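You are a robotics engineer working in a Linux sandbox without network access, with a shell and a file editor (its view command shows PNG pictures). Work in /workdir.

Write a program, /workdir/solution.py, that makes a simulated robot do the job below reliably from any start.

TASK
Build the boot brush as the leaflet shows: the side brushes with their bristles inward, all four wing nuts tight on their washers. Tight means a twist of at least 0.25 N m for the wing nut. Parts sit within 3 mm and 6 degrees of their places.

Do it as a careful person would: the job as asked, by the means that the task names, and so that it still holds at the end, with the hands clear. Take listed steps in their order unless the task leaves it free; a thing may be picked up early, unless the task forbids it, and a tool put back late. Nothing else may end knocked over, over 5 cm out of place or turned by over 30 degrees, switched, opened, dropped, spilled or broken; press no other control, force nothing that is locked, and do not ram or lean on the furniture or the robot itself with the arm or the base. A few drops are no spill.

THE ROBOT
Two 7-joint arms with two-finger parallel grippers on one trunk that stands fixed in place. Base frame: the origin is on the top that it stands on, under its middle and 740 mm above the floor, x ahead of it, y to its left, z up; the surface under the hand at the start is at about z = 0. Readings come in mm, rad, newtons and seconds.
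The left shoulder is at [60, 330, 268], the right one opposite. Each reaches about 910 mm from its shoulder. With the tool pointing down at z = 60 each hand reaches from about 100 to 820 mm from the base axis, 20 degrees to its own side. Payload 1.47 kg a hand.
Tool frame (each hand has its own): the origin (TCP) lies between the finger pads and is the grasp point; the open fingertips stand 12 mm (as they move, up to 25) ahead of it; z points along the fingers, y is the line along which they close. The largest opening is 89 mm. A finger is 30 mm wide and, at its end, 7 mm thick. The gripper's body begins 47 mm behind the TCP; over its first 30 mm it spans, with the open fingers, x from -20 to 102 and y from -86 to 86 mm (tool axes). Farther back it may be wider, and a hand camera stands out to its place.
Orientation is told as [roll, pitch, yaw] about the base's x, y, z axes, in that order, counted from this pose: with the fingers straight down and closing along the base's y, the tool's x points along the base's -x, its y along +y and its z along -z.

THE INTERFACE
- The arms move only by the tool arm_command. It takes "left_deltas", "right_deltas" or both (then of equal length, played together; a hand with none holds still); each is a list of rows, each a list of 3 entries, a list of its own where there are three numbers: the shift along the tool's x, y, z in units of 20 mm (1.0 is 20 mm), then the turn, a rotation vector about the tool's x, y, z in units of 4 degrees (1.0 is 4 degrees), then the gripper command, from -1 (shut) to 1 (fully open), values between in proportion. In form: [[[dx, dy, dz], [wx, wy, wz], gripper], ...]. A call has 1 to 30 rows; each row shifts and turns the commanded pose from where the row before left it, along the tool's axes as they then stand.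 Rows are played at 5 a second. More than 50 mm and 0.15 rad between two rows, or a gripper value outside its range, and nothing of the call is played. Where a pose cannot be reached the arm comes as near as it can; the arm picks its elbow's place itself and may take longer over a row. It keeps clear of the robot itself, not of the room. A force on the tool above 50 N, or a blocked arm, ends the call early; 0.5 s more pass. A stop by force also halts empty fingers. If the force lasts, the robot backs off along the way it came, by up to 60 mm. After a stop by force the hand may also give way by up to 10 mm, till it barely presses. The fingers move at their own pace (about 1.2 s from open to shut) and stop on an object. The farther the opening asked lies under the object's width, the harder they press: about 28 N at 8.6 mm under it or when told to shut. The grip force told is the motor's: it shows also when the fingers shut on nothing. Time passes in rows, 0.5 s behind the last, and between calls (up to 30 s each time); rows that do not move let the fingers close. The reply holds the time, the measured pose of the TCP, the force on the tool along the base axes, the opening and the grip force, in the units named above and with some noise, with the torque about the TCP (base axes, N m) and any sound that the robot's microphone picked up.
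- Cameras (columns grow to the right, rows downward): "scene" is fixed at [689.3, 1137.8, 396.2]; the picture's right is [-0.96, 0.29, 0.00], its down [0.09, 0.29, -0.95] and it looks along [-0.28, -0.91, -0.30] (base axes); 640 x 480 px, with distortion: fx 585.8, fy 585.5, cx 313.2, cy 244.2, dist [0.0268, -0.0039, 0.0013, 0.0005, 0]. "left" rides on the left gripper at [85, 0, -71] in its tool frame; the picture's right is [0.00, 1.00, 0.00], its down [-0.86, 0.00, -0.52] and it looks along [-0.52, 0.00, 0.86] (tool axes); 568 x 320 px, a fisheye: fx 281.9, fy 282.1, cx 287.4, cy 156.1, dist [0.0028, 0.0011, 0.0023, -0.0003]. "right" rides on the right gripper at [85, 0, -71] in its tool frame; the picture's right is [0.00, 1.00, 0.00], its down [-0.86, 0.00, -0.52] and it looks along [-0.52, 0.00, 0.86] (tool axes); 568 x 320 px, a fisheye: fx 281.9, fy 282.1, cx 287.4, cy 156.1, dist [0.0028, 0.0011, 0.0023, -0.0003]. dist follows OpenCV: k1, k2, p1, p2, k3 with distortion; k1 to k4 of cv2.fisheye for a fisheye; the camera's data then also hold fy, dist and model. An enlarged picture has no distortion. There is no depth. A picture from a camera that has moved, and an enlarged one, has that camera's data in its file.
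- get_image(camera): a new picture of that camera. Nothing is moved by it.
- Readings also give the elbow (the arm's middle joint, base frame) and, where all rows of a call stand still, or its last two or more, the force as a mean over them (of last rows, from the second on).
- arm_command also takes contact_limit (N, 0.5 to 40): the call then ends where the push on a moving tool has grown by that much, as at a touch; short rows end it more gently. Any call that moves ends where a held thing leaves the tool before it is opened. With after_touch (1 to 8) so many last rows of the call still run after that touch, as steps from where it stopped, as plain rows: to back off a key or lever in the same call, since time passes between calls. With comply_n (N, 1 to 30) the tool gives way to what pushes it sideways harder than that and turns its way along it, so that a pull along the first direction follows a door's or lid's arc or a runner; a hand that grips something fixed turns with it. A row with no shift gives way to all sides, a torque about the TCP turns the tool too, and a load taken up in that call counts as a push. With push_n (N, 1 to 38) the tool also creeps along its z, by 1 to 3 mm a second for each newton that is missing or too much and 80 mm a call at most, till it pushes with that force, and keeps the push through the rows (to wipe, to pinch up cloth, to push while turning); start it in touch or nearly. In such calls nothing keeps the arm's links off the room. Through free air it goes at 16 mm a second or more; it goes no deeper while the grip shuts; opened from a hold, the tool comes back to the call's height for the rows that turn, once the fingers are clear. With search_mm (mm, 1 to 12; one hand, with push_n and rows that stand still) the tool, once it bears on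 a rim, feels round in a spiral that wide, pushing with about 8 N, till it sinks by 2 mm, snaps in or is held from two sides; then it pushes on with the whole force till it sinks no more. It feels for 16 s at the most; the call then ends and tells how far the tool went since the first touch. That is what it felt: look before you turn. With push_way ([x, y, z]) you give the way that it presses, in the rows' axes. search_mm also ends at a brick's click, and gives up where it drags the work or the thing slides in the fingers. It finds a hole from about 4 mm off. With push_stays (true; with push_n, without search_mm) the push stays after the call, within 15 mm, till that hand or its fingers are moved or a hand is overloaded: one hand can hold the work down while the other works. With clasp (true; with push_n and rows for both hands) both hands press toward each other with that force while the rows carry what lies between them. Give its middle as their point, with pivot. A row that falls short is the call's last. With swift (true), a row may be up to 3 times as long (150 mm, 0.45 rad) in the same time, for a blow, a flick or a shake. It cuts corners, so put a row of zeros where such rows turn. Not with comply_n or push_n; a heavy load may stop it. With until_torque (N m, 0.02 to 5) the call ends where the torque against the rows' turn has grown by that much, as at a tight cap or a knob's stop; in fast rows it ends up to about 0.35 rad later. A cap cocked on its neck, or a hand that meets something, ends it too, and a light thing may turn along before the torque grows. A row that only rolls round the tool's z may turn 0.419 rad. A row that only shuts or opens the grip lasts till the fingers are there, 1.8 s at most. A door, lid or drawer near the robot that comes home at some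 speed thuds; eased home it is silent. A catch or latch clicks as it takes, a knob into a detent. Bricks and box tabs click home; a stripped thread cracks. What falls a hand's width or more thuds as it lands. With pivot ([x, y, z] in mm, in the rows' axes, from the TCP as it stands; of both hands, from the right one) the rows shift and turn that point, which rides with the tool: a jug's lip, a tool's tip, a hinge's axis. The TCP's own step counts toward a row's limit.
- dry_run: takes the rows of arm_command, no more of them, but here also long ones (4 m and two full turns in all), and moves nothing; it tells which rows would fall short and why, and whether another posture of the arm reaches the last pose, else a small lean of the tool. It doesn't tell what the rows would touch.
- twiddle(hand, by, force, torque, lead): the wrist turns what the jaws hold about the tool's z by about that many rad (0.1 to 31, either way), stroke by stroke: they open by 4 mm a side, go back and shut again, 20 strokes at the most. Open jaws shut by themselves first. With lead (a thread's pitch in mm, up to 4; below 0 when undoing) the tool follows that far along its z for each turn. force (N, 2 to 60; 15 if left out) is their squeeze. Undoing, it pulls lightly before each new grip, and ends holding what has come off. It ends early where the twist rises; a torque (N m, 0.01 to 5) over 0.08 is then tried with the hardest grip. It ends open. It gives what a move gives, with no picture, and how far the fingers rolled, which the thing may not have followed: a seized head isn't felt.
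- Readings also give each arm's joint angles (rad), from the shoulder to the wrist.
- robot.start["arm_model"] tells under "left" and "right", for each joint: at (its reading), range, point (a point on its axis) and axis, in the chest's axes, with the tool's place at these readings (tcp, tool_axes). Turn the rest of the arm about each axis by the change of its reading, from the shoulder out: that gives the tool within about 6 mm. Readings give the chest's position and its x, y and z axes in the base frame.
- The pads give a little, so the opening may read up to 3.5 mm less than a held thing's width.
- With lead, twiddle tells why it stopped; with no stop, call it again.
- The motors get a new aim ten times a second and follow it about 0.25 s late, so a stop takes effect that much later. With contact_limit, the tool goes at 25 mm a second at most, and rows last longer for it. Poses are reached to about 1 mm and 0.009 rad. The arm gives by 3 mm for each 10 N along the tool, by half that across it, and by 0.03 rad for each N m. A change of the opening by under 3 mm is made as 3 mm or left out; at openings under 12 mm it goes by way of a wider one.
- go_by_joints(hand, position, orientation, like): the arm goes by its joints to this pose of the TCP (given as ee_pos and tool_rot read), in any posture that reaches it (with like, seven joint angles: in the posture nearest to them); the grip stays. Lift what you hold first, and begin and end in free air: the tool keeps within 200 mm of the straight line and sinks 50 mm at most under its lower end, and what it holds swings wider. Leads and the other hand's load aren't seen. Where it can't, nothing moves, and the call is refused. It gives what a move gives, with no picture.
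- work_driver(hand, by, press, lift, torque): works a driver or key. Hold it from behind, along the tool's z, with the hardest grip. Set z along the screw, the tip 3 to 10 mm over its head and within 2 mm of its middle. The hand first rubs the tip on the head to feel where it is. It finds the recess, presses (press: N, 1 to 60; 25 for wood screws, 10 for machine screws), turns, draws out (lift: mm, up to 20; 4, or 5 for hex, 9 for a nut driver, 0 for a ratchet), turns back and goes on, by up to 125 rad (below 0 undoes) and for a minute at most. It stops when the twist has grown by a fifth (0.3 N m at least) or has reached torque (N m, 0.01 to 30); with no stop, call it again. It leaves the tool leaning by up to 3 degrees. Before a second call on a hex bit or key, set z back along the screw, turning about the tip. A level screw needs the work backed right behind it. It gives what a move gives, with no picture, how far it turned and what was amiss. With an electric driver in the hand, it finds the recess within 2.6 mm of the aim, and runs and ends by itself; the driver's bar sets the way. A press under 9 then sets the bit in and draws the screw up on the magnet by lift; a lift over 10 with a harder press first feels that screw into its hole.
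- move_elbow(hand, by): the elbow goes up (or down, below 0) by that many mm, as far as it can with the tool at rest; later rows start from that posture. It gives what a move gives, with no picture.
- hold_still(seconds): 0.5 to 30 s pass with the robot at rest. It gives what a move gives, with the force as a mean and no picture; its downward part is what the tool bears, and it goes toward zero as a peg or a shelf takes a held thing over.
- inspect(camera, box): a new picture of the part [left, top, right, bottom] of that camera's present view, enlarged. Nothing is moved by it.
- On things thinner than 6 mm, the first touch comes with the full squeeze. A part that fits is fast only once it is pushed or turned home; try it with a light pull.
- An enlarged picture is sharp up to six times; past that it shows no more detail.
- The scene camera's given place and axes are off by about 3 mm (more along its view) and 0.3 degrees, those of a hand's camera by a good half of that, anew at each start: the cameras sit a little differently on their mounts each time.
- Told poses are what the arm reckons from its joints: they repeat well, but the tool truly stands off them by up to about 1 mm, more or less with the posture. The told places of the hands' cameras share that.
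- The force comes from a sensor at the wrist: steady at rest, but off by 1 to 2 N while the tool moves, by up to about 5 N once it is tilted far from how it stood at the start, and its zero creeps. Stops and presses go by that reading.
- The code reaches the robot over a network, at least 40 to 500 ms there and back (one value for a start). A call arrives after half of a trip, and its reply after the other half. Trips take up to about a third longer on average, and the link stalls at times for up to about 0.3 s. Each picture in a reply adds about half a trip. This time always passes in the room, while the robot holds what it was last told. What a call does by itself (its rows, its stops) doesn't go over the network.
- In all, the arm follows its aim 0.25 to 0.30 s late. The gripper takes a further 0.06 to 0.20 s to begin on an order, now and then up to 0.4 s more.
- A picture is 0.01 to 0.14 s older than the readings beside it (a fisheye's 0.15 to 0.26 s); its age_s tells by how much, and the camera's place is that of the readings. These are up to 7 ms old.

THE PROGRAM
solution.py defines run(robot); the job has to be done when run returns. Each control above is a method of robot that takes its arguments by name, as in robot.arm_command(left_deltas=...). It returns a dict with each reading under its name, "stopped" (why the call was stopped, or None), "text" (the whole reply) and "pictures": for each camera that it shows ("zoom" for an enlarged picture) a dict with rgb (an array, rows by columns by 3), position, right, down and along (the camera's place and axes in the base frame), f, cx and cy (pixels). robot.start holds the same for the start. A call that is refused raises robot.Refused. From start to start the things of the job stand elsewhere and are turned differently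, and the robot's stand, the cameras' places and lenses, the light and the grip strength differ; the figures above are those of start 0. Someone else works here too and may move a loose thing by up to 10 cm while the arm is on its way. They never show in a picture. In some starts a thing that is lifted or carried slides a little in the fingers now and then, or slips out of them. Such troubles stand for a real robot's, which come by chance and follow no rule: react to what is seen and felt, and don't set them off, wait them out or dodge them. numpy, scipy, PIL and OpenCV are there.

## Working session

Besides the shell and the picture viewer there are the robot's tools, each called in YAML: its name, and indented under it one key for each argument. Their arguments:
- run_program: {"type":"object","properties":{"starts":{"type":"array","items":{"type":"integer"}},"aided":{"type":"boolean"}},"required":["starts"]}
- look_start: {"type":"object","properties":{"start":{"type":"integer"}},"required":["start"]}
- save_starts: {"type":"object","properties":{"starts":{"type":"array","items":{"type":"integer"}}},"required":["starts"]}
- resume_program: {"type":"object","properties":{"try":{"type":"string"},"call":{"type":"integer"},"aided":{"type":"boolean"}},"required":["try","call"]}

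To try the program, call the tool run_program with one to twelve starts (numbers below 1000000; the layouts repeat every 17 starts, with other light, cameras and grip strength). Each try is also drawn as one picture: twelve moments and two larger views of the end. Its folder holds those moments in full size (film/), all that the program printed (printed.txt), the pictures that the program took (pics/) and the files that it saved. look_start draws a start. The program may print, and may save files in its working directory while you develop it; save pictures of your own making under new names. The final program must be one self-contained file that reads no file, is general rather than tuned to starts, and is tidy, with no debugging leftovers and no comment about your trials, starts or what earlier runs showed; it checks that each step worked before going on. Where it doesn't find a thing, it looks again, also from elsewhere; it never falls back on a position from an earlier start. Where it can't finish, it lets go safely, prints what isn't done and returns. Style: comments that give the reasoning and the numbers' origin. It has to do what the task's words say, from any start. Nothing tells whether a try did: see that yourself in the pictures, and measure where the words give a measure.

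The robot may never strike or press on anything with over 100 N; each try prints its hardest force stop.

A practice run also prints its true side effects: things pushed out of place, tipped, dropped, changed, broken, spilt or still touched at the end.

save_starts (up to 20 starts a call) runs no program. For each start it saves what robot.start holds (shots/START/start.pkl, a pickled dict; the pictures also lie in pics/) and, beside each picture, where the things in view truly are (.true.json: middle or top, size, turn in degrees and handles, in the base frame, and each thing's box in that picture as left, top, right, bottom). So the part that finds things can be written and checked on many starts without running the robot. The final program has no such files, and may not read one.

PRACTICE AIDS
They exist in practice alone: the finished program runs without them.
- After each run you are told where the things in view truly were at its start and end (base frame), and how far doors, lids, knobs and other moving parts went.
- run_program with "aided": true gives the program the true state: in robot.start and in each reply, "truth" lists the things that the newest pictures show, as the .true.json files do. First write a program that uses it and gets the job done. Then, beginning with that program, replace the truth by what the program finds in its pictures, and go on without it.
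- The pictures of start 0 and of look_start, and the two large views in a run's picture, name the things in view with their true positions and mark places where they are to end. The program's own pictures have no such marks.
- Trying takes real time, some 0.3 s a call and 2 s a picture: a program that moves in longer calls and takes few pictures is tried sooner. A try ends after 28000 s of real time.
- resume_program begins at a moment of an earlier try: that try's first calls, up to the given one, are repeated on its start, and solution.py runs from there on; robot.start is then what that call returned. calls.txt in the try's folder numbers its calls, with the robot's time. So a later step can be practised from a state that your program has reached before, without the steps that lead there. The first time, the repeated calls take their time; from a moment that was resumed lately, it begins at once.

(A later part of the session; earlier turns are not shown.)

```bash
cd /workdir/dev/src && cat p5_plan.py p6_nut.py
```

```text
# --------------------------------------------------------------------------
# Choosing a grasp
# --------------------------------------------------------------------------

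SPACER_AT, SIDE_AT, WASHER_AT, NUT_AT = 22.0, 58.0, 108.0, 116.0      # the stack on a stud: heights of the undersides

# The leaflet's steps, each with the seats of its parts in the base's frame.
STEPS = ((SOLE, [upright(s * SOLE_AT, 0, PLATE_TOP, 90) for s in (-1, 1)]),
         (SCRAPER, [upright(s * SCRAPER_AT, 0, PLATE_TOP, 90) for s in (-1, 1)]),
         (SPACER, [upright(x, y, SPACER_AT) for x, y in STUDS]),
         (SIDE, [upright(0, -STUD_ACROSS, SIDE_AT), upright(0, STUD_ACROSS, SIDE_AT, 180)]),
         (WASHER, [upright(x, y, WASHER_AT) for x, y in STUDS]),
         (NUT, [upright(x, y, NUT_AT) for x, y in STUDS]))

PICK_ROOM, RELEASE_ROOM = 12.0, 6.0                      # the opening over the part's width
LOOK_ABOVE = 100.0      # this far above its grasp, the camera has a part and its neighbours in view
HOVER = 45.0            # a held part this far above the pins or studs leaves them in view
PALM = 46.0             # behind the TCP

# A fallen part is taken with the hand at one of these two tilts and set down at the other, by its pitch.
# That leaves it well inside the angle from which it rights itself.  Beyond -39 the camera meets the table.
SWINGS = {90: (-39, 39), 123: (-39, 55)}

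Grasp = namedtuple("Grasp", "tool width tilt cost")      # the tool's pose in the part's frame
Stop = namedtuple("Stop", "grasp target turn tool worth")           # where the hand takes or leaves a part


def grasp_across(width, lowest, tilt=0, along=0, across=0, cost=0, yaw=0):
    """A grasp that closes along the part's y.

    lowest: the height of the fingertips' lower corner; along: their shift toward the camera's side.
    """
    sin, cos = np.sin(np.radians(tilt)), np.cos(np.radians(tilt))
    position = np.array([-along, across, lowest + 15 * abs(sin)]) + fingertip(width) * np.array([sin, 0, cos])
    return Grasp(upright(0, 0, 0, yaw) @ hand_pose(position, 0, tilt), width, tilt, cost + abs(tilt) / 8)


@lru_cache(maxsize=None)
def grasps(kind):
    """The ways to hold a part, which their cost ranks.

    A tilt of the hand reaches farther out or nearer to the robot, or lifts the camera over the studs.
    """
    if kind is SOLE:                                     # by its tufts, with the fingertips above the plate's edge
        return [grasp_across(48, 24, tilt, along, cost=abs(along) / 8) for tilt in (0, 15, -15) for along in (0, -15, 15)]
    if kind is SCRAPER:                                  # by its blade
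        return [grasp_across(6, lowest, tilt, along, cost=abs(along) / 8 + lowest / 10)
                for lowest in (16, 24) for tilt in (0, 12, 25, -12) for along in (0, -20, 25)]
    if kind is SIDE:                                     # over block and bristles, off the middle so that one end is in view
        return [grasp_across(55, lowest, tilt, 25, across, lowest / 10, yaw)
                for lowest in (15, 25) for tilt in (0, 15, -15, 27) for across, yaw in ((14.5, 0), (-14.5, 180))]
    if kind is SPACER:                                   # by its top, as the stud comes up between the fingers
        return [grasp_across(20, 24)] + [grasp_across(20, 20, tilt, cost=8) for tilt in (15, -15)]
    if kind.pitch:                                       # the first two lean toward its top; the others can only move it
        return ([grasp_across(kind.width, 0, tilt, 4.5 * np.sign(tilt), yaw=180 * (tilt < 0)) for tilt in SWINGS[kind.pitch]]
                + [grasp_across(np.ptp(kind.corners[:, 0]) if yaw % 180 else kind.width, 0.5, tilt, along, cost=30 + yaw % 180 / 20, yaw=yaw)
                   for yaw in (0, 90, 180, 270) for tilt, along in ((0, 0), (0, 9), (0, -9), (20, 6), (-20, -6))])
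    # A nut goes by its hub, with the wings between the fingers.  Tilted pads reach down to so low a part by one corner.
    width = 24 if kind is WASHER else 18
    ways = [grasp_across(width, 2.5)] + [grasp_across(width, 1.5, tilt, 9 * np.sign(tilt), cost=0.6 * abs(tilt))
                                         for tilt in (15, -15, 25, -25)]
    if kind is NUT:                                      # by the tips of its wings, where the hand only fits in crosswise
        ways += [grasp_across(39.4, 2.5, tilt, cost=25, yaw=90) for tilt in (0, 15, -15)]
    return ways


def screws_on(grasp):
    """Whether the hand can turn a nut down as it holds it: upright, by the hub."""
    return grasp is grasps(NUT)[0]


def lookout(tool, grasp):
    """Where the hand looks at a part before it takes it with the tool at this pose."""
    return hand_pose(tool[:3, 3] + (0, 0, LOOK_ABOVE), heading(tool), np.clip(grasp.tilt, -25, 25))


def turns(kind):
    """The turns about z that make no difference to a part on the table."""
    return np.arange(0, 360, kind.symmetry or 15)


def release_height(kind, grasp, seat):
    """The height of the part's underside when it is let go: a spacer slides the last bit by itself."""
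    palm = carry(grasp.tool, [(x, 0, -PALM) for x in (-22, 22)])[:, 2].min()
    return max(seat[2, 3], STUD_TOP + 6 - palm) if kind is SPACER else seat[2, 3]


def worth(arm, tool, room):
    """Ranks a pose of the hand: by its clearance up to 10 mm, then by how easy it is for the arm."""
    stretch = arm.stretch(tool)
    strain = max(stretch - 590, 0) / 20 + max(160 - stretch, 0) / 3
    return min(room, 10) - strain - ((arm.wind(tool) - 180) / 150) ** 4


def picks(bench, arm, kind):
    """Every way in which the hand could take one of the loose parts."""
    for thing in bench.of_kind(kind):
        obstacles = bench.obstacles(thing.middle, thing, 330 if kind.pitch else 200)
        for grasp, turn in itertools.product(grasps(kind), turns(kind)):
            tool = thing.pose @ upright(0, 0, 0, turn) @ grasp.tool
            if arm.suits(tool) and arm.suits(lookout(tool, grasp)):
                room = clearance(tool, grasp.width + PICK_ROOM, obstacles)
                if room > 1:
                    yield Stop(grasp, thing, turn, tool, worth(arm, tool, room) + 5 * thing.score)


def places(bench, arm, kind, seats):
    """Every way in which the hand could put a part on one of the free seats."""
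    for seat in seats:
        where = bench.base.pose @ seat
        obstacles = bench.obstacles(where[:3, 3])
        wound = arm.bearing(where[:3, 3]) + FIRST_WIND - heading(where)
        for grasp in grasps(kind):
            # A nut sits any way round, like a washer.  A hand that goes on to screw it down brings it wound up.
            for turn in [wound] if screws_on(grasp) else turns(WASHER if kind is NUT else kind):
                tool = at_height(where, release_height(kind, grasp, seat)) @ upright(0, 0, 0, turn) @ grasp.tool
                if arm.suits(tool) and arm.suits(at_height(tool, TRAVEL_Z)):
                    room = clearance(tool, grasp.width + RELEASE_ROOM, obstacles)
                    if room > 0:
                        yield Stop(grasp, seat, turn, tool, worth(arm, tool, room))


def clearings(bench, arm, kind):
    """Ways to set a fallen part down: on the freest spots in easy reach, where the hand can swing it upright."""
    def merit(spot):
        near = bench.obstacles(spot)
        free = np.linalg.norm(near[near[:, 2] < 150, :2] - spot[:2], axis=1).min(initial=150)
        return free - abs(arm.radius(spot) - LANE - 60) / 2 - 5 * max(abs(arm.bearing(spot)) - LANE_ENDS, 0)

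    def fits(tool):
        return arm.suits(tool) and clearance(tool, kind.width + PICK_ROOM, obstacles) > 10

    swinging, moving = grasps(kind)[:2], grasps(kind)[2:]
    for spot in sorted(bench.spots, key=merit)[-8:]:
        obstacles = bench.obstacles(spot, within=330)
        for yaw, (grasp, other) in itertools.product(range(0, 360, 20), (swinging, swinging[::-1])):
            where = upright(*spot, yaw)
            taken, swung = where @ grasp.tool, where @ upright(0, 0, 0, 180) @ other.tool
            if fits(taken) and fits(swung):
                value = min(worth(arm, taken, 10), worth(arm, swung, 10)) + merit(spot) / 50
                yield Stop(grasp, spot, yaw, swung, value)
                yield from (Stop(way, spot, yaw, where @ way.tool, value + worth(arm, where @ way.tool, 0))
                            for way in moving if arm.suits(where @ way.tool))


def best_pair(starts, ends):
    """The best pick and place with the same grasp, or None."""
    pairs = []
    for grasp in {id(pick.grasp): pick.grasp for pick in starts}.values():
        pick, place = (max((stop for stop in stops if stop.grasp is grasp), key=lambda stop: stop.worth, default=None)
                       for stops in (starts, ends))
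        if place:
            pairs.append((pick, place))
    return max(pairs, key=lambda pair: pair[0].worth + pair[1].worth - pair[0].grasp.cost, default=None)


# --------------------------------------------------------------------------
# Turning a wing nut down
# --------------------------------------------------------------------------

PITCH = 1.25            # M8
THREAD_AT = 124.0       # a nut slides this far down its stud before the thread takes
FIRST_WIND, LAST_WIND = 325.0, 45.0                      # the wrist's range; screwing on unwinds it
WINGS_CLEAR = 52.0      # the opening at which the fingers pass round the 40 mm wings
HUB_HOLD = 2.5 + fingertip(18)                           # the TCP over a nut's underside, with the pads on its hub
TIGHT = 0.48            # N m, well over the 0.25 asked; the pads are forced open from about 0.8 on


class Screwing:
    """Turns one nut with the wrist, half a turn at a time, after which the wings lie as before.

    The hand holds the nut by its hub, on its stud.
    """

    def __init__(self, arm):
        self.arm, self.axis, self.z = arm, arm.tool[:2, 3], arm.tool[2, 3]

    def travel_left(self):
        return max(self.z - HUB_HOLD - NUT_AT, 0)

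    def room(self):
        """How far the wrist can still turn."""
        return self.arm.wind(self.arm.aim) - LAST_WIND

    def turn(self, angle, per_row, **options):
        """Turns about the stud, clockwise from above if the angle is positive, and follows the thread down."""
        count = int(np.ceil(abs(angle) / per_row))
        drop = min(max(angle, 0) / 360 * PITCH, self.travel_left())
        self.z -= drop
        centre = upright(*self.arm.aim[:2, 3])
        return self.arm.play([centre @ upright(0, 0, -drop * share, -angle * share) @ inverse(centre) @ self.arm.aim
                              for share in np.arange(1, count + 1) / count], **options)

    def stroke(self, angle):
        """One stroke; tells whether the nut has met its washer.  A stop comes 0.3 s late, so the last are slow."""
        stopped = self.turn(angle, 20 if self.travel_left() > 2 else 6, until_torque=0.25)
        self.axis = (self.axis + self.arm.tool[:2, 3]) / 2            # the stud draws the hand toward its true axis
        return stopped or self.arm.torque[2] > 0.15

    def regrip(self):
        """Lets go, winds back by half a turn and takes the hub again."""
        arm = self.arm
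        arm.grip(WINGS_CLEAR)
        if self.turn(-180, 22.5):
            raise Setback("the hand caught on the wing nut")
        lack = np.append(self.axis, self.z) - arm.tool[:3, 3]
        arm.shift(hand_pose(arm.aim[:3, 3] + 0.6 * lack, heading(arm.aim)))
        self.close()

    def close(self):
        self.arm.grip(0)
        if not 15 < self.arm.opening < 26:
            raise Setback("the fingers did not close on the wing nut's hub")

    def tighten(self):
        """Turns on in small steps; tells whether the twist got to TIGHT.

        It grows by 0.02 N m a degree.  Under load single readings scatter by 0.1 N m, so six are averaged.
        """
        twists = [0.0] * 6
        while self.room() > -15:
            self.turn(2 if max(twists) > 0.1 else 4, 2)
            twists.append(self.arm.torque[2])
            self.arm.hold(self.arm.aim)
            twists.append(self.arm.torque[2])
            if np.mean(twists[-6:]) > TIGHT:
                return True
        return False

    def run(self):
        self.close()
        self.arm.play([raised(self.arm.aim, -1.2)])       # the thread takes under the light push that this makes
        for _ in range(22):                               # the nut seats after a little over six turns
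            if self.stroke(max(self.room(), 1)) and self.tighten():
                return
            self.regrip()
        raise Setback("the wing nut does not get tight")
```

```bash
cd /workdir/dev/src && cat p7_job.py
```

```text
# --------------------------------------------------------------------------
# The job
# --------------------------------------------------------------------------

# Where the camera looks down for the parts, in the base's frame: first around it, then farther out.
NEAR_STATIONS = ((260, 40), (260, -120), (0, 0), (-260, -120), (-260, 40))
FAR_STATIONS = ((-200, 170), (-420, 80), (-420, -120), (0, -150), (420, -120), (420, 80), (200, 200), (0, 200))
SPARE_TRIES = 14        # in each step


class Job:
    """The arm nearer to the work does all of it.  The other one is folded away, as the two would be in each other's way."""

    def __init__(self, robot):
        arms = [Arm(robot, "left"), Arm(robot, "right")]
        self.middle = np.mean([arm.tool[:3, 3] for arm in arms], axis=0) * (1, 1, 0)          # of the work, roughly
        self.arm, self.idle = sorted(arms, key=lambda arm: arm.radius(self.middle))
        self.bench = Bench()
        self.held = None                                  # the part in the hand, in the tool's frame
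        self.width = None                                 # the opening at which it is held
        self.taken_from = None                            # where it stood
        self.failed = []                                  # picks that did not end with the part in its place
        self.tight = 0                                    # wing nuts

    # -- looking around

    def look_at(self, target, distance=450, wind=180, tilt=LOOK_DOWN):
        """A view of the target, from about the side asked; None if the arm gets to no such place."""
        arm, target = self.arm, np.array(target, float)
        for swing, lean in itertools.product((0, -30, 30, -60, 60, -100, 100), (tilt, 15, 0)):
            goal = arm.viewpoint(target, distance, wind + swing, lean)
            if arm.suits(goal) and clearance(goal, FULL_OPENING, self.bench.room) > 20 and arm.can_follow(arm.route(arm.aim, goal)):
                arm.go(goal)
                return arm.look()
        return None

    def locate_base(self):
        """Looks down on the middle of the work, then on places around it."""
        bench = self.bench
        for dx, dy in ((0, 0), (-120, 0), (0, -120), (120, 0), (0, 120), (-200, -200), (200, 200), (200, -200), (-200, 200)):
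            view = self.look_at(self.middle + (dx, dy, 0), 480)
            # The base looks the same either way round: its frame stays as it was, at first with x to the left.
            base = view and find_base(view, bench.built, heading(bench.base.pose) if bench.base else 90)
            if base:
                bench.base, self.middle = base, base.pose[:3, 3]
                return view
        raise Setback("the base is nowhere to be seen")

    def calibrate(self):
        """Finds how the camera sits on the hand, from five sides of the base."""
        for _ in range(3):
            self.locate_base()
            centre = carry(self.bench.base.pose, (0, 0, PLATE_TOP))
            views = [self.look_at(centre, *stand) for stand in ((430, 180), (360, 95), (325, 40, 0), (325, 200, 0), (360, 265))]
            views = [view for view in views if view]
            mount, base, share = calibrate(self.bench.base, views, [])
            if len(views) >= 3 and share > 0.8:
                self.arm.mount, self.bench.base = mount, base
                return views
        raise Setback("the camera's views of the base do not agree")

    def review(self, spot, distance=450):
        """Looks down on a spot of the table and takes in what is there now."""
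        view = self.look_at(spot, distance)
        if view:
            self.bench.note(view)

    def knows_of(self, kind, count):
        return len(self.bench.of_kind(kind)) + len(self.bench.fallen(kind)) >= count

    def search(self, stations, steps=None, wind=180):
        """Looks down on the stations; with steps, only until all their parts are known."""
        views = []
        for station in stations:
            if steps and all(self.knows_of(kind, len(seats)) for kind, seats in steps):
                break
            view = self.look_at(carry(self.bench.base.pose, (*station, 0)), wind=wind)
            if view:
                self.bench.note(view)
                views.append(view)
        return views

    def survey(self):
        self.arm.rise(350)
        self.idle.rise(350)
        self.idle.fold_away()
        self.bench.map_room(self.calibrate() + self.search(NEAR_STATIONS) + self.search(FAR_STATIONS, STEPS))

    # -- one part

    def choose(self, kind, ends):
        """The best pair of a pick and one of the places that the arm can do with one grasp."""
        def doubt(pick):
            """A pick that has failed is next tried in another way, if there is a good one."""
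            gaps = [apart(pick.tool, other.tool) for other in self.failed]
            return sum(2 + 4 * (angle < 40) for distance, angle in gaps if distance < 50)

        arm, ends = self.arm, list(ends)
        starts = [pick._replace(worth=pick.worth - doubt(pick)) for pick in picks(self.bench, arm, kind)]
        for _ in range(80):
            pick, place = best_pair(starts, ends) or (None, None)
            if not pick:
                break
            there = arm.route(arm.aim, lookout(pick.tool, pick.grasp)) + [pick.tool]
            if not arm.can_follow(arm.route(arm.aim, place.tool)):
                ends = [stop for stop in ends if stop is not place]
            elif not arm.can_follow(there) or not arm.can_follow(there + arm.route(pick.tool, place.tool)):
                starts = [stop for stop in starts if stop is not pick]
            else:
                self.failed.append(pick)                  # until it has worked
                return pick, place
        self.bench.loose = [thing for thing in self.bench.loose if thing.kind is not kind]    # to be sought anew
        raise Setback(f"no {kind.name} is in sight and in reach")

    def take(self, pick):
        """Looks at the part from close by, grips it and lifts it."""
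        arm, grasp, kind = self.arm, pick.grasp, pick.target.kind
        arm.go(lookout(pick.tool, grasp))
        self.bench.note(arm.look())
        known = next((thing for thing in self.bench.loose if thing.kind.name == kind.name
                      and np.linalg.norm(thing.middle - pick.target.middle) < 15), None)
        if not known:
            raise Setback(f"the {kind.name} is no longer where it was")
        turn = heading(pick.target.pose) + pick.turn - heading(known.pose)
        swing = wrapped(turn, kind.symmetry) if kind.symmetry else 0
        if abs(swing) > 30 or known.kind.pitch != kind.pitch:
            raise Setback(f"the {kind.name} lies otherwise than was thought")
        part = known.pose @ upright(0, 0, 0, turn - swing)
        tool = part @ grasp.tool
        if clearance(tool, grasp.width + PICK_ROOM, self.bench.obstacles(known.middle, but=known)) < 0:
            raise Setback(f"there is no room for the fingers at the {kind.name}")

        arm.asked = grasp.width + PICK_ROOM
        arm.shift(raised(tool, LOOK_ABOVE - 10))
        arm.reach_down(tool, kind.height + 35 - tool[2, 3])           # the fingertips are then 10 mm over the part
        arm.grip(0)
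        if abs(arm.opening - grasp.width) > 3.5:
            raise Setback(f"the fingers did not close on the {kind.name}")
        # Closing has centred and squared the part.  It still stands on the table, which gives its height.
        in_hand = inverse(grasp.tool)
        in_hand[[0, 2], 3] = (inverse(arm.tool) @ part)[[0, 2], 3]
        held = Thing(known.kind, in_hand)
        self.held = held if kind.pitch else self.in_hand(held, arm.look(), self.bench.things(but=known))
        self.width = grasp.width
        self.taken_from = self.held.on(arm.tool).pose
        self.bench.loose.remove(known)
        arm.shift(raised(arm.aim, 60), 15)

    @staticmethod
    def in_hand(held, view, neighbours=()):
        """How the view shows a part in the hand that was last known to lie there as held.

        neighbours: what may hide some of it, while it still stands on the table.
        A picture tells its height to 2 mm only, so the known height is kept unless the part has slid.
        """
        kind, before = held.kind, held.on(view.hand.pose)
        turn = 0.7 if kind.symmetry else 0
        if kind.radius < 50:                              # seen aslant: sliding would show as a shift along x
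            part, share = fit(before, view, neighbours, (2, 0.7, 0, 0, 0, turn), 4)
            if not neighbours and (share < 0.85 or apart(before.pose, part.pose)[0] > 1):
                part, share = fit(before, view, [], (3, 0.7, 3, 0, 4, turn), 10)
        else:
            part, share = fit(before, view, neighbours, (3, 0.7, 2, 0.7, 2, turn), 8)
            if abs(part.pose[2, 3] - before.pose[2, 3] - 1) < 2:          # blur makes it seem 1 mm nearer
                part.pose[2, 3] = before.pose[2, 3]
        if share < 0.7:
            raise Setback(f"the {kind.name} is not seen in the hand as it was taken")
        return part.on(inverse(view.hand.pose))

    def check_grip(self):
        if abs(self.arm.opening - self.width) > 3.5:
            raise Setback(f"the {self.held.kind.name} has slipped in the fingers")

    def sight(self, place):
        """From one picture: how the part lies in the hand, and where its seat is."""
        arm, bench, kind = self.arm, self.bench, self.held.kind
        view = arm.look()
        self.held = self.in_hand(self.held, view)
        part = self.held.on(arm.tool)
        base, share = fit(bench.base, view, [part], (1, 1, 0, 0, 0, 0.3), 4, bench.built)
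        seat = base.pose @ place.target
        if share > 0.6 and kind.radius < 50:
            stud, found = fit(Thing(STUD, at_height(seat, 0)), view, [part, *bench.assembly()[1:]], (1.5, 1.5, 0, 0, 0, 0), 4)
            seat, share = at_height(stud.pose, seat[2, 3]), found
        if share < 0.75:
            raise Setback("the base is not where it was")
        return seat @ upright(0, 0, 0, place.turn)

    def insert(self, place):
        """Lowers the held part over its pins or studs until it rests."""
        arm, kind = self.arm, self.held.kind
        entry = PIN_TOP if kind in (SOLE, SCRAPER) else STUD_TOP
        rest = THREAD_AT if kind is NUT else release_height(kind, place.grasp, place.target)

        def height():
            return self.held.on(arm.tool).pose[2, 3]

        def holding_at(seat, z):
            return at_height(seat, z) @ inverse(self.held.pose)

        self.check_grip()
        arm.go(holding_at(self.bench.base.pose @ place.target @ upright(0, 0, 0, place.turn), entry + HOVER))
        for miss in ((0, 0), (0, 0), (2.5, 0), (-2.5, 0), (0, 2), (0, -2)):
            self.check_grip()
            seat = self.sight(place)
            arm.shift(holding_at(seat @ upright(*miss), entry + 12))
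            arm.settle(holding_at(seat @ upright(*miss), entry + 3))
            arm.hold(arm.aim)
            unloaded = arm.force, arm.torque
            if arm.ease(height() - entry + 4, unloaded):
                for _ in range(5):
                    if not arm.sink(height() - rest - 2, 8) or not arm.ease(min(3, height() - rest - 2), unloaded):
                        break
                arm.sink(min(height() - rest, 4) + (0 if kind is SPACER else 2.5), 3, 0.8)
                if height() < rest + 2.5:
                    return
            elif abs(height() - entry) < 6:               # it stood on top, which tells its true height in the hand
                self.held.pose = inverse(arm.tool) @ at_height(self.held.on(arm.tool).pose, entry)
            arm.shift(raised(arm.aim, entry + HOVER - height()), 10)
        raise Setback(f"the {kind.name} does not go onto its seat")

    def let_go(self, opening):
        arm = self.arm
        arm.grip(opening)
        self.held = None
        arm.shift(raised(arm.aim, 70), 15)
        arm.grip(FULL_OPENING)

    def seen_at(self, part):
        """Looks for the part near its pose in the base's frame; returns it as seen, or None."""
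        arm, bench = self.arm, self.bench
        others = [other for other in bench.built if other is not part]
        for wind in (None, 180, 90, 270):                 # first from where the hand is
            view = self.look_at(part.on(bench.base.pose).middle, 260, wind, 0) if wind else arm.look()
            if view:
                base = fit(bench.base, view, [part.on(bench.base.pose)], (1, 1, 0, 0, 0, 0.3), 4, others)[0]
                seen = on_seat(part.on(base.pose), view, [other.on(base.pose) for other in others])
                if seen:
                    return seen.on(inverse(base.pose))
        return None

    def take_on_stud(self, nut):
        """Brings the open fingers round a nut that is on its stud."""
        arm, where = self.arm, nut.on(self.bench.base.pose).pose
        tools = [hand_pose(where[:3, 3] + (0, 0, HUB_HOLD), heading(where) + turn) for turn in (0, 180)]
        tool = min(tools, key=lambda tool: abs(arm.wind(tool) - 235))
        arm.asked = WINGS_CLEAR
        arm.go(raised(tool, 60))
        arm.reach_down(tool, 30)

    def screw_down(self, nut, in_hand):
        """Tightens a nut that is on its stud, and sees that it has come down to its washer."""
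        self.held = None
        self.bench.built.append(nut)
        for _ in range(4):
            tight = False
            try:
                if in_hand:
                    Screwing(self.arm).run()
                    tight = True
            except Setback as setback:
                print(f"Trying again: {setback}.")
            self.let_go(WINGS_CLEAR)
            seen = self.seen_at(nut)
            if not seen:
                self.bench.built.remove(nut)
                raise Setback("the wing nut is not on its stud")
            if tight and seen.pose[2, 3] < NUT_AT + 3:
                self.tight += 1
                return
            self.take_on_stud(seen)
            in_hand = True
        raise Setback("a wing nut cannot be tightened")

    def fit_one(self, kind, seats):
        """Puts one part on one of the seats."""
        pick, place = self.choose(kind, places(self.bench, self.arm, kind, seats))
        self.take(pick)
        self.insert(place)
        self.failed.pop()
        part = Thing(kind, place.target)
        if kind is NUT:
            self.screw_down(part, in_hand=screws_on(pick.grasp))
        else:
            self.let_go(pick.grasp.width + RELEASE_ROOM)
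            if not self.seen_at(part):
                raise Setback(f"the {kind.name} is not in its place")
            self.bench.built.append(part)

    # -- mishaps

    def set_down(self, tool):
        """Lowers the held part onto the table by feel, with the hand near this pose."""
        self.arm.go(raised(tool, 60))
        self.arm.sink(50, 4)
        self.arm.sink(14, 3, 1)

    def stand_up(self, kind):
        """Takes a fallen part to a free spot and sets it on its foot, or lays it there so that this can be done next."""
        pick, place = self.choose(kind, clearings(self.bench, self.arm, kind))
        self.take(pick)
        self.check_grip()
        self.set_down(place.tool)
        self.let_go(pick.grasp.width + PICK_ROOM)
        self.arm.untwist()
        self.review(place.target, 300)

    def check_seats(self, kind, seats):
        """A part that is missing from the table may have dropped onto its seat."""
        for part in (Thing(kind, seat) for seat in seats):
            if not self.seen_at(part):
                continue
            if kind is NUT:
                self.screw_down(part, in_hand=False)
            else:
                self.bench.built.append(part)

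    def free_hand(self):
        """Sets what the hand holds back where it stood, and lifts the open hand."""
        arm = self.arm
        arm.rest(1)                                       # fingers that have lost their part shut meanwhile
        if self.held and arm.opening > 2:
            self.set_down(self.taken_from @ inverse(self.held.pose))
            self.bench.loose.append(Thing(self.held.kind, self.taken_from))
        self.let_go(max(arm.asked, arm.opening + RELEASE_ROOM))

    # -- the whole job

    def free_seats(self, kind, seats):
        return [seat for seat in seats if not any(part.kind is kind and part.pose is seat for part in self.bench.built)]

    def do_step(self, kind, seats):
        """One step of the leaflet.  After a setback the hand is freed and the table looked at anew."""
        bench, setbacks, troubled = self.bench, 0, False
        for _ in range(len(seats) + SPARE_TRIES):
            try:
                if troubled:
                    self.free_hand()
                self.arm.untwist()
                if troubled:
                    bench.note(self.locate_base())
                    if self.failed:
                        self.review(self.failed[-1].target.middle)
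                    troubled = False
                free = self.free_seats(kind, seats)
                self.search(NEAR_STATIONS + FAR_STATIONS, [(kind, free)], (180, 180, 130, 230)[setbacks % 4])
                if not self.knows_of(kind, len(free)):
                    self.check_seats(kind, free)
                free = self.free_seats(kind, seats)
                if not free:
                    return
                if bench.fallen(kind) and not bench.of_kind(kind):
                    self.stand_up(bench.fallen(kind)[0].kind)
                else:
                    self.fit_one(kind, free)
            except Setback as setback:
                print(f"Trying again: {setback}.")
                setbacks, troubled, bench.upset = setbacks + 1, True, True
        raise Setback(f"too many tries at a {kind.name} have failed")

    def build(self):
        self.survey()
        for kind, seats in STEPS:
            self.do_step(kind, seats)

    def withdraw(self):
        """Leaves the hand empty and clear of the work."""
        if self.held or self.arm.aim[2, 3] < GUARD_Z:
            self.free_hand()
        self.arm.go(self.arm.in_lane(self.arm.bearing(self.middle), 350, 180))

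    def left_to_do(self):
        missing = [f"{len(self.free_seats(kind, seats))} x {kind.name} to fit" for kind, seats in STEPS if self.free_seats(kind, seats)]
        return missing + ([f"{len(STUDS) - self.tight} x wing nut to tighten"] if self.tight < len(STUDS) else [])


def run(robot):
    job = Job(robot)
    for stage in (job.build, job.withdraw):
        try:
            stage()
        except (Setback, robot.Refused) as trouble:
            print(f"Stopped: {trouble}.")
    undone = job.left_to_do()
    print("Not done: " + ", ".join(undone) + "." if undone else "The boot brush is built and its wing nuts are tight.")
```

```bash
cd /workdir; cat dev/hooks.py dev/x_force.py dev/mk.sh dev/show.py dev/dv.py /tmp/sub.py; ls runs | tail -8
```

```text
# ---- dev hooks
import pickle as _pk, traceback as _tb, time as _time, sys as _sys
np.set_printoptions(precision=2,suppress=True,linewidth=190)
LOG=[]; TAG=['']; _F=open('trace.txt','w'); _N=[0]; _T=[0.]; _TRUTH=[None]; _JOB=[None]; _J=[None]
def P(*a): print(f'[{_N[0]} {_T[0]:.0f}s]',*a,file=_F,flush=True)
_print=print
def print(*a,**k):
    _print(*a,**k)
    if 'file' not in k: P('PRINT',*a)
class _Rob:
    def __init__(s,r): s._r=r; s.start=r.start; s.Refused=r.Refused
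    def __getattr__(s,n):
        f=getattr(s._r,n)
        def g(**k):
            r=f(**k); _N[0]+=1; _T[0]=r.get('time_s',_T[0])
            if 'left_joint angles' in r: _J[0]=np.array(r['left_joint angles'])
            if 'truth' in r: _TRUTH[0]=r['truth']
            extra=[l for l in r['text'].split('\n') if l and not l.startswith(('left_','right_','left joints','right joints','chest','time_s','stopped in'))]
            if n=='arm_command' and (r['stopped'] or extra): P('   stop:',(r['stopped'] or '')[:70],extra)
            if n=='go_by_joints': P('   JOINTS',_J[0],r['stopped'],extra)
            if n=='dry_run' and 'fall short' in r['text']: P('   dry:',r['text'][:150])
            return r
        return g
def _kn(k): return k.name+(str(sum(FALLEN.values(),[]).index(k)) if k.pitch else '')
_View_init=View.__init__
def _vi(self,picture,hand,table,mount):
    _View_init(self,picture,hand,table,mount); self.n=len(LOG); j=_JOB[0]
    d={k:picture[k] for k in('f','cx','cy')}; d['png']=cv2.imencode('.png',picture['rgb'])[1]
    LOG.append(dict(picture=d,tool=hand.pose,opening=hand.kind.solids[4].corners[:,1].max()*-2,table=table,mount=np.array(mount),tag=_sys._getframe(2).f_code.co_name,call=_N[0],
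        things=[(_kn(t.kind),t.pose) for t in j.bench.things()] if j and j.bench.base else [],held=(_kn(j.held.kind),j.held.pose.copy()) if j and j.held else None,truth=_TRUTH[0]))
View.__init__=_vi
def dump(): _pk.dump(LOG,open('log.pkl','wb'))
def _d(a,b): m=inverse(a)@b; return f'{m[:3,3]} {rotation_of(m)}'
_fit=fit
def fit(thing,view,others,spread,reach,riders=()):
    r=_fit(thing,view,others,spread,reach,riders); c=_sys._getframe(1).f_code.co_name
    if c not in('on_table','<listcomp>'): P(f'  fit {c} #{view.n}',thing.kind.name,_d(thing.pose,r[0].pose),f'{r[1]:.2f}',np.round(look_alike(r[0],view,others),2))
    return r
def _wrap(cls,name,after=None,before=None):
    f=getattr(cls,name)
    def g(s,*a,**k):
        if before: before(s,*a,**k)
        r=f(s,*a,**k)
        if after: after(s,r,*a,**k)
        return r
    setattr(cls,name,g)
def _st(a): return f'at {a.tool[:3,3]} e {_d(a.aim,a.tool)} F {a.force} T {a.torque} op {a.opening}'
_wrap(Job,'__init__',lambda s,r,*a:_JOB.__setitem__(0,s))
def tilt_of(tool): return np.degrees(np.arcsin(tool[2, 0]))
_wrap(Job,'calibrate',lambda s,r:P('mount',s.arm.mount,len(r),'base',s.bench.base.pose[:2,3],round(heading(s.bench.base.pose),1)))
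_wrap(Job,'survey',lambda s,r:P('survey',[(t.kind.name[:3],*t.pose[:2,3].round().astype(int).tolist(),round(t.score,2)) for t in s.bench.loose]))
_wrap(Job,'choose',lambda s,r,k,se:P('=====',k.name,'pick',r[0].tool[:3,3].round(),f'wind {s.arm.wind(r[0].tool):.0f} tilt {tilt_of(r[0].tool):.0f} worth {r[0].worth-5*r[0].target.score:.1f} g',r[0].grasp.tool[:3,3],r[0].grasp.cost,k.pitch,'seat',r[1].target[:2,3] if r[1].target.ndim>1 else r[1].target,f'wind {s.arm.wind(r[1].tool):.0f} worth {r[1].worth:.1f}'))
_wrap(Arm,'sink',lambda s,r,*a:P('  sink',np.round(a,1),r,_st(s)))
_wrap(Arm,'hold',lambda s,r,g:P('    hold',_st(s)))
_wrap(Arm,'ease',lambda s,r,d,u:P('  ease',round(d,1),r),lambda s,d,u:P('  ease from'))
_wrap(Screwing,'regrip',lambda s,r:P('  regrip',_st(s.arm)))
_wrap(Job,'seen_at',lambda s,r,p:P('  seen_at',p.kind.name,r and _d(p.pose,r.pose)))
_wrap(Job,'locate_base',lambda s,r:P('  base',s.bench.base.pose[:2,3],round(heading(s.bench.base.pose),1)))
_wrap(Arm,'grip',lambda s,r,o:o==0 and P('  grip',s.opening,s.force))
_wrap(Arm,'settle',lambda s,r,g:P('  settled',_d(g,s.tool)))
_wrap(Job,'take',lambda s,r,p:P('  taken',s.held.pose[:3,3],_st(s.arm),'J',_J[0]))
_wrap(Screwing,'turn',lambda s,r,a,*b,**k:a>0 and P('  turn',round(a),round(s.arm.wind(s.arm.tool)),_st(s.arm)))
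_wrap(Bench,'note',lambda s,r,v:s.upset and P(f'  note #{v.n}',[(_kn(t.kind)[:18],*t.pose[:2,3].round().astype(int).tolist(),round(t.score,2)) for t in s.loose if t.kind.pitch or t.score<.6]))
_run=run
def run(robot):
    t=_time.time()
    try: _run(_Rob(robot))
    except Exception: _print(_tb.format_exc()); P(_tb.format_exc())
    finally: P('END',_time.time()-t,_time.process_time()); dump()
_picks=picks
def picks(bench,arm,kind):
    n=sum(p.kind is kind for p in bench.built)
    want={NUT:[(39.4,0),(39.4,15),(39.4,-15),(18,25)],SIDE:[(55,27),(55,27)],WASHER:[(24,25),(24,25),(24,-25),(24,0)]}.get(kind)
    for p in _picks(bench,arm,kind):
        yield p._replace(worth=p.worth+45) if want and (p.grasp.width,p.grasp.tilt)==want[n] else p
#!/bin/bash
cd /workdir; cat dev/src/p*.py dev/hooks.py $1 > solution.py; python3 -m pyflakes solution.py 2>/dev/null; python3 -m py_compile solution.py
exec(open('/workdir/dev/dv.py').read())
L=loadlog(sys.argv[1]); ims=[]; idx=eval(sys.argv[2]); nxt=len(sys.argv)>5
for i in idx:
    v=lv(L[i]); w=lv(L[min(i+1,len(L)-1)]) if nxt else v
    th=w.things+([v.held] if v.held else [])
    im=v.rgb.copy()
    for t in th:
        Pp,_,c=model_edges(t,v,[o for o in th if o is not t])
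        for q in v.project(carry(t.pose,Pp)): cv2.circle(im,tuple(q.round().astype(int)),1 if t.kind is BASE else 0,(255,0,255) if t.kind is BASE else (255,255,0),-1)
    ims.append(im)
mont(ims,'/tmp/m.png',int(sys.argv[3]) if len(sys.argv)>3 else 3,int(sys.argv[4]) if len(sys.argv)>4 and int(sys.argv[4]) else None,[f"{i} {L[i]['tag']}" for i in idx])
import sys,glob; sys.path.insert(0,'/workdir/dev')
exec(''.join(open(f).read() for f in sorted(glob.glob('/workdir/dev/src/p*.py'))))
from data import *
from mont import mont
np.set_printoptions(precision=2,suppress=True,linewidth=170)
def mkview(p,table,mount=np.zeros(6)):
    h=p['hand']; st=p['state']; T=np.eye(4); T[:3,:3]=Rotation.from_euler('xyz',st[h+'_tool_rot']).as_matrix()@np.diag([-1,1,-1]); T[:3,3]=st[h+'_ee_pos']
    v=View(p,Thing(hand_shape(max(0,round(st[h+'_opening']))),T),table,mount); v.rgb=p['rgb']; return v
KN={'boot brush base':BASE,'sole brush':SOLE,'mud scraper':SCRAPER,'side brush':SIDE,'green spacer':SPACER,'thick washer':WASHER,'wing nut':NUT}
def true_things(T):
    out=[]
    for t in T:
        k=KN[t['name']]; P=upright(*t['centre'][:2],t['foot_top_z'][0],t['yaw']+(90 if k in(SOLE,SCRAPER) else 0))
        if k is SIDE: P=P@upright(0,-14.5)
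        out.append(Thing(k,P))
    return out
def draw(v,things,others=(),scale=1,hand=False):
    im=cv2.resize(v.rgb,None,fx=scale,fy=scale,interpolation=cv2.INTER_CUBIC).copy()
    for t in things:
        P,_,c=model_edges(t,v,[o for o in others if o is not t])
        for q in v.project(carry(t.pose,P)): cv2.circle(im,tuple(((q+.5)*scale-.5).round().astype(int)),0 if scale<2 else 1,(255,0,255),-1)
    if hand:
        m=cv2.resize(v.covered([v.hand]).astype(np.uint8),None,fx=scale,fy=scale); cv2.drawContours(im,cv2.findContours(m,cv2.RETR_LIST,cv2.CHAIN_APPROX_NONE)[0],-1,(0,255,0),1)
    return im
KINDS={k.name:k for k in(BASE,*PARTS)}|{k.name+str(i):k for i,k in enumerate(sum(FALLEN.values(),[]))}
def lv(e,mount=None):
    if 'png' in e['picture']: e['picture']['rgb']=cv2.imdecode(e['picture']['png'],1)
    v=View(e['picture'],Thing(hand_shape(int(round(e['opening'])) if e['opening']>=0 else 88),e['tool']),e['table'],e['mount'] if mount is None else mount); v.rgb=e['picture']['rgb']; v.tag=e['tag']
    v.things=[Thing(KINDS[n],p) for n,p in e.get('things',[])]; v.held=e.get('held') and Thing(KINDS[e['held'][0]],e['tool']@e['held'][1]); return v
def loadlog(r): return pickle.load(open(f'/workdir/runs/{r}/log.pkl','rb'))
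def bench_of(s):
    d=pickle.load(open('/workdir/dev/benches.pkl','rb'))[s]; B=Bench(); B.base=Thing(BASE,d['base']); B.room=d['room']; B.spots=d['spots']
    for n,p,sc in d['loose']: t=Thing(KINDS[n],p); t.score=sc; B.loose.append(t)
    return B
def tilt_of(tool): return np.degrees(np.arcsin(tool[2, 0]))
def sub(f,a,b,n=1):
    p='/workdir/dev/src/'+f; s=open(p).read(); assert s.count(a)>=1,(f,a); assert n==0 or s.count(a)==n,(f,a,s.count(a)); open(p,'w').write(s.replace(a,b))
def between(f,a,b,new):
    p='/workdir/dev/src/'+f; s=open(p).read(); i=s.index(a); j=s.index(b,i) if b else len(s); open(p,'w').write(s[:i]+new+s[j:])
033_start16
033_start3
033_start6
033_start9
034_start55
034_start57
034_start62
034_start63
```

```bash
cd /workdir; python3 dev/show.py 034_start57 '[61,66,71,149,159,170]' 3 480; grep -n "" runs/034_start57/printed.txt | tail -40
```

```text
1:Trying again: the washer is not seen in the hand as it was taken.
2:Trying again: the washer is not seen in the hand as it was taken.
3:Trying again: the washer is not seen in the hand as it was taken.
4:Trying again: the base is not where it was.
5:Trying again: the base is not where it was.
6:Trying again: the base is not where it was.
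7:Trying again: the base is not where it was.
8:Trying again: the base is not where it was.
9:Trying again: the base is not where it was.
10:Trying again: the base is not where it was.
11:Trying again: the base is not where it was.
12:Trying again: the base is not where it was.
13:Trying again: the base is not where it was.
14:Trying again: the wing nut is not seen in the hand as it was taken.
15:Trying again: the base is not where it was.
16:Trying again: the wing nut is not seen in the hand as it was taken.
17:Trying again: the base is not where it was.
18:Trying again: the wing nut is not seen in the hand as it was taken.
19:Stopped: too many tries at a wing nut have failed.
20:Not done: 1 x wing nut to fit, 1 x wing nut to tighten.
```

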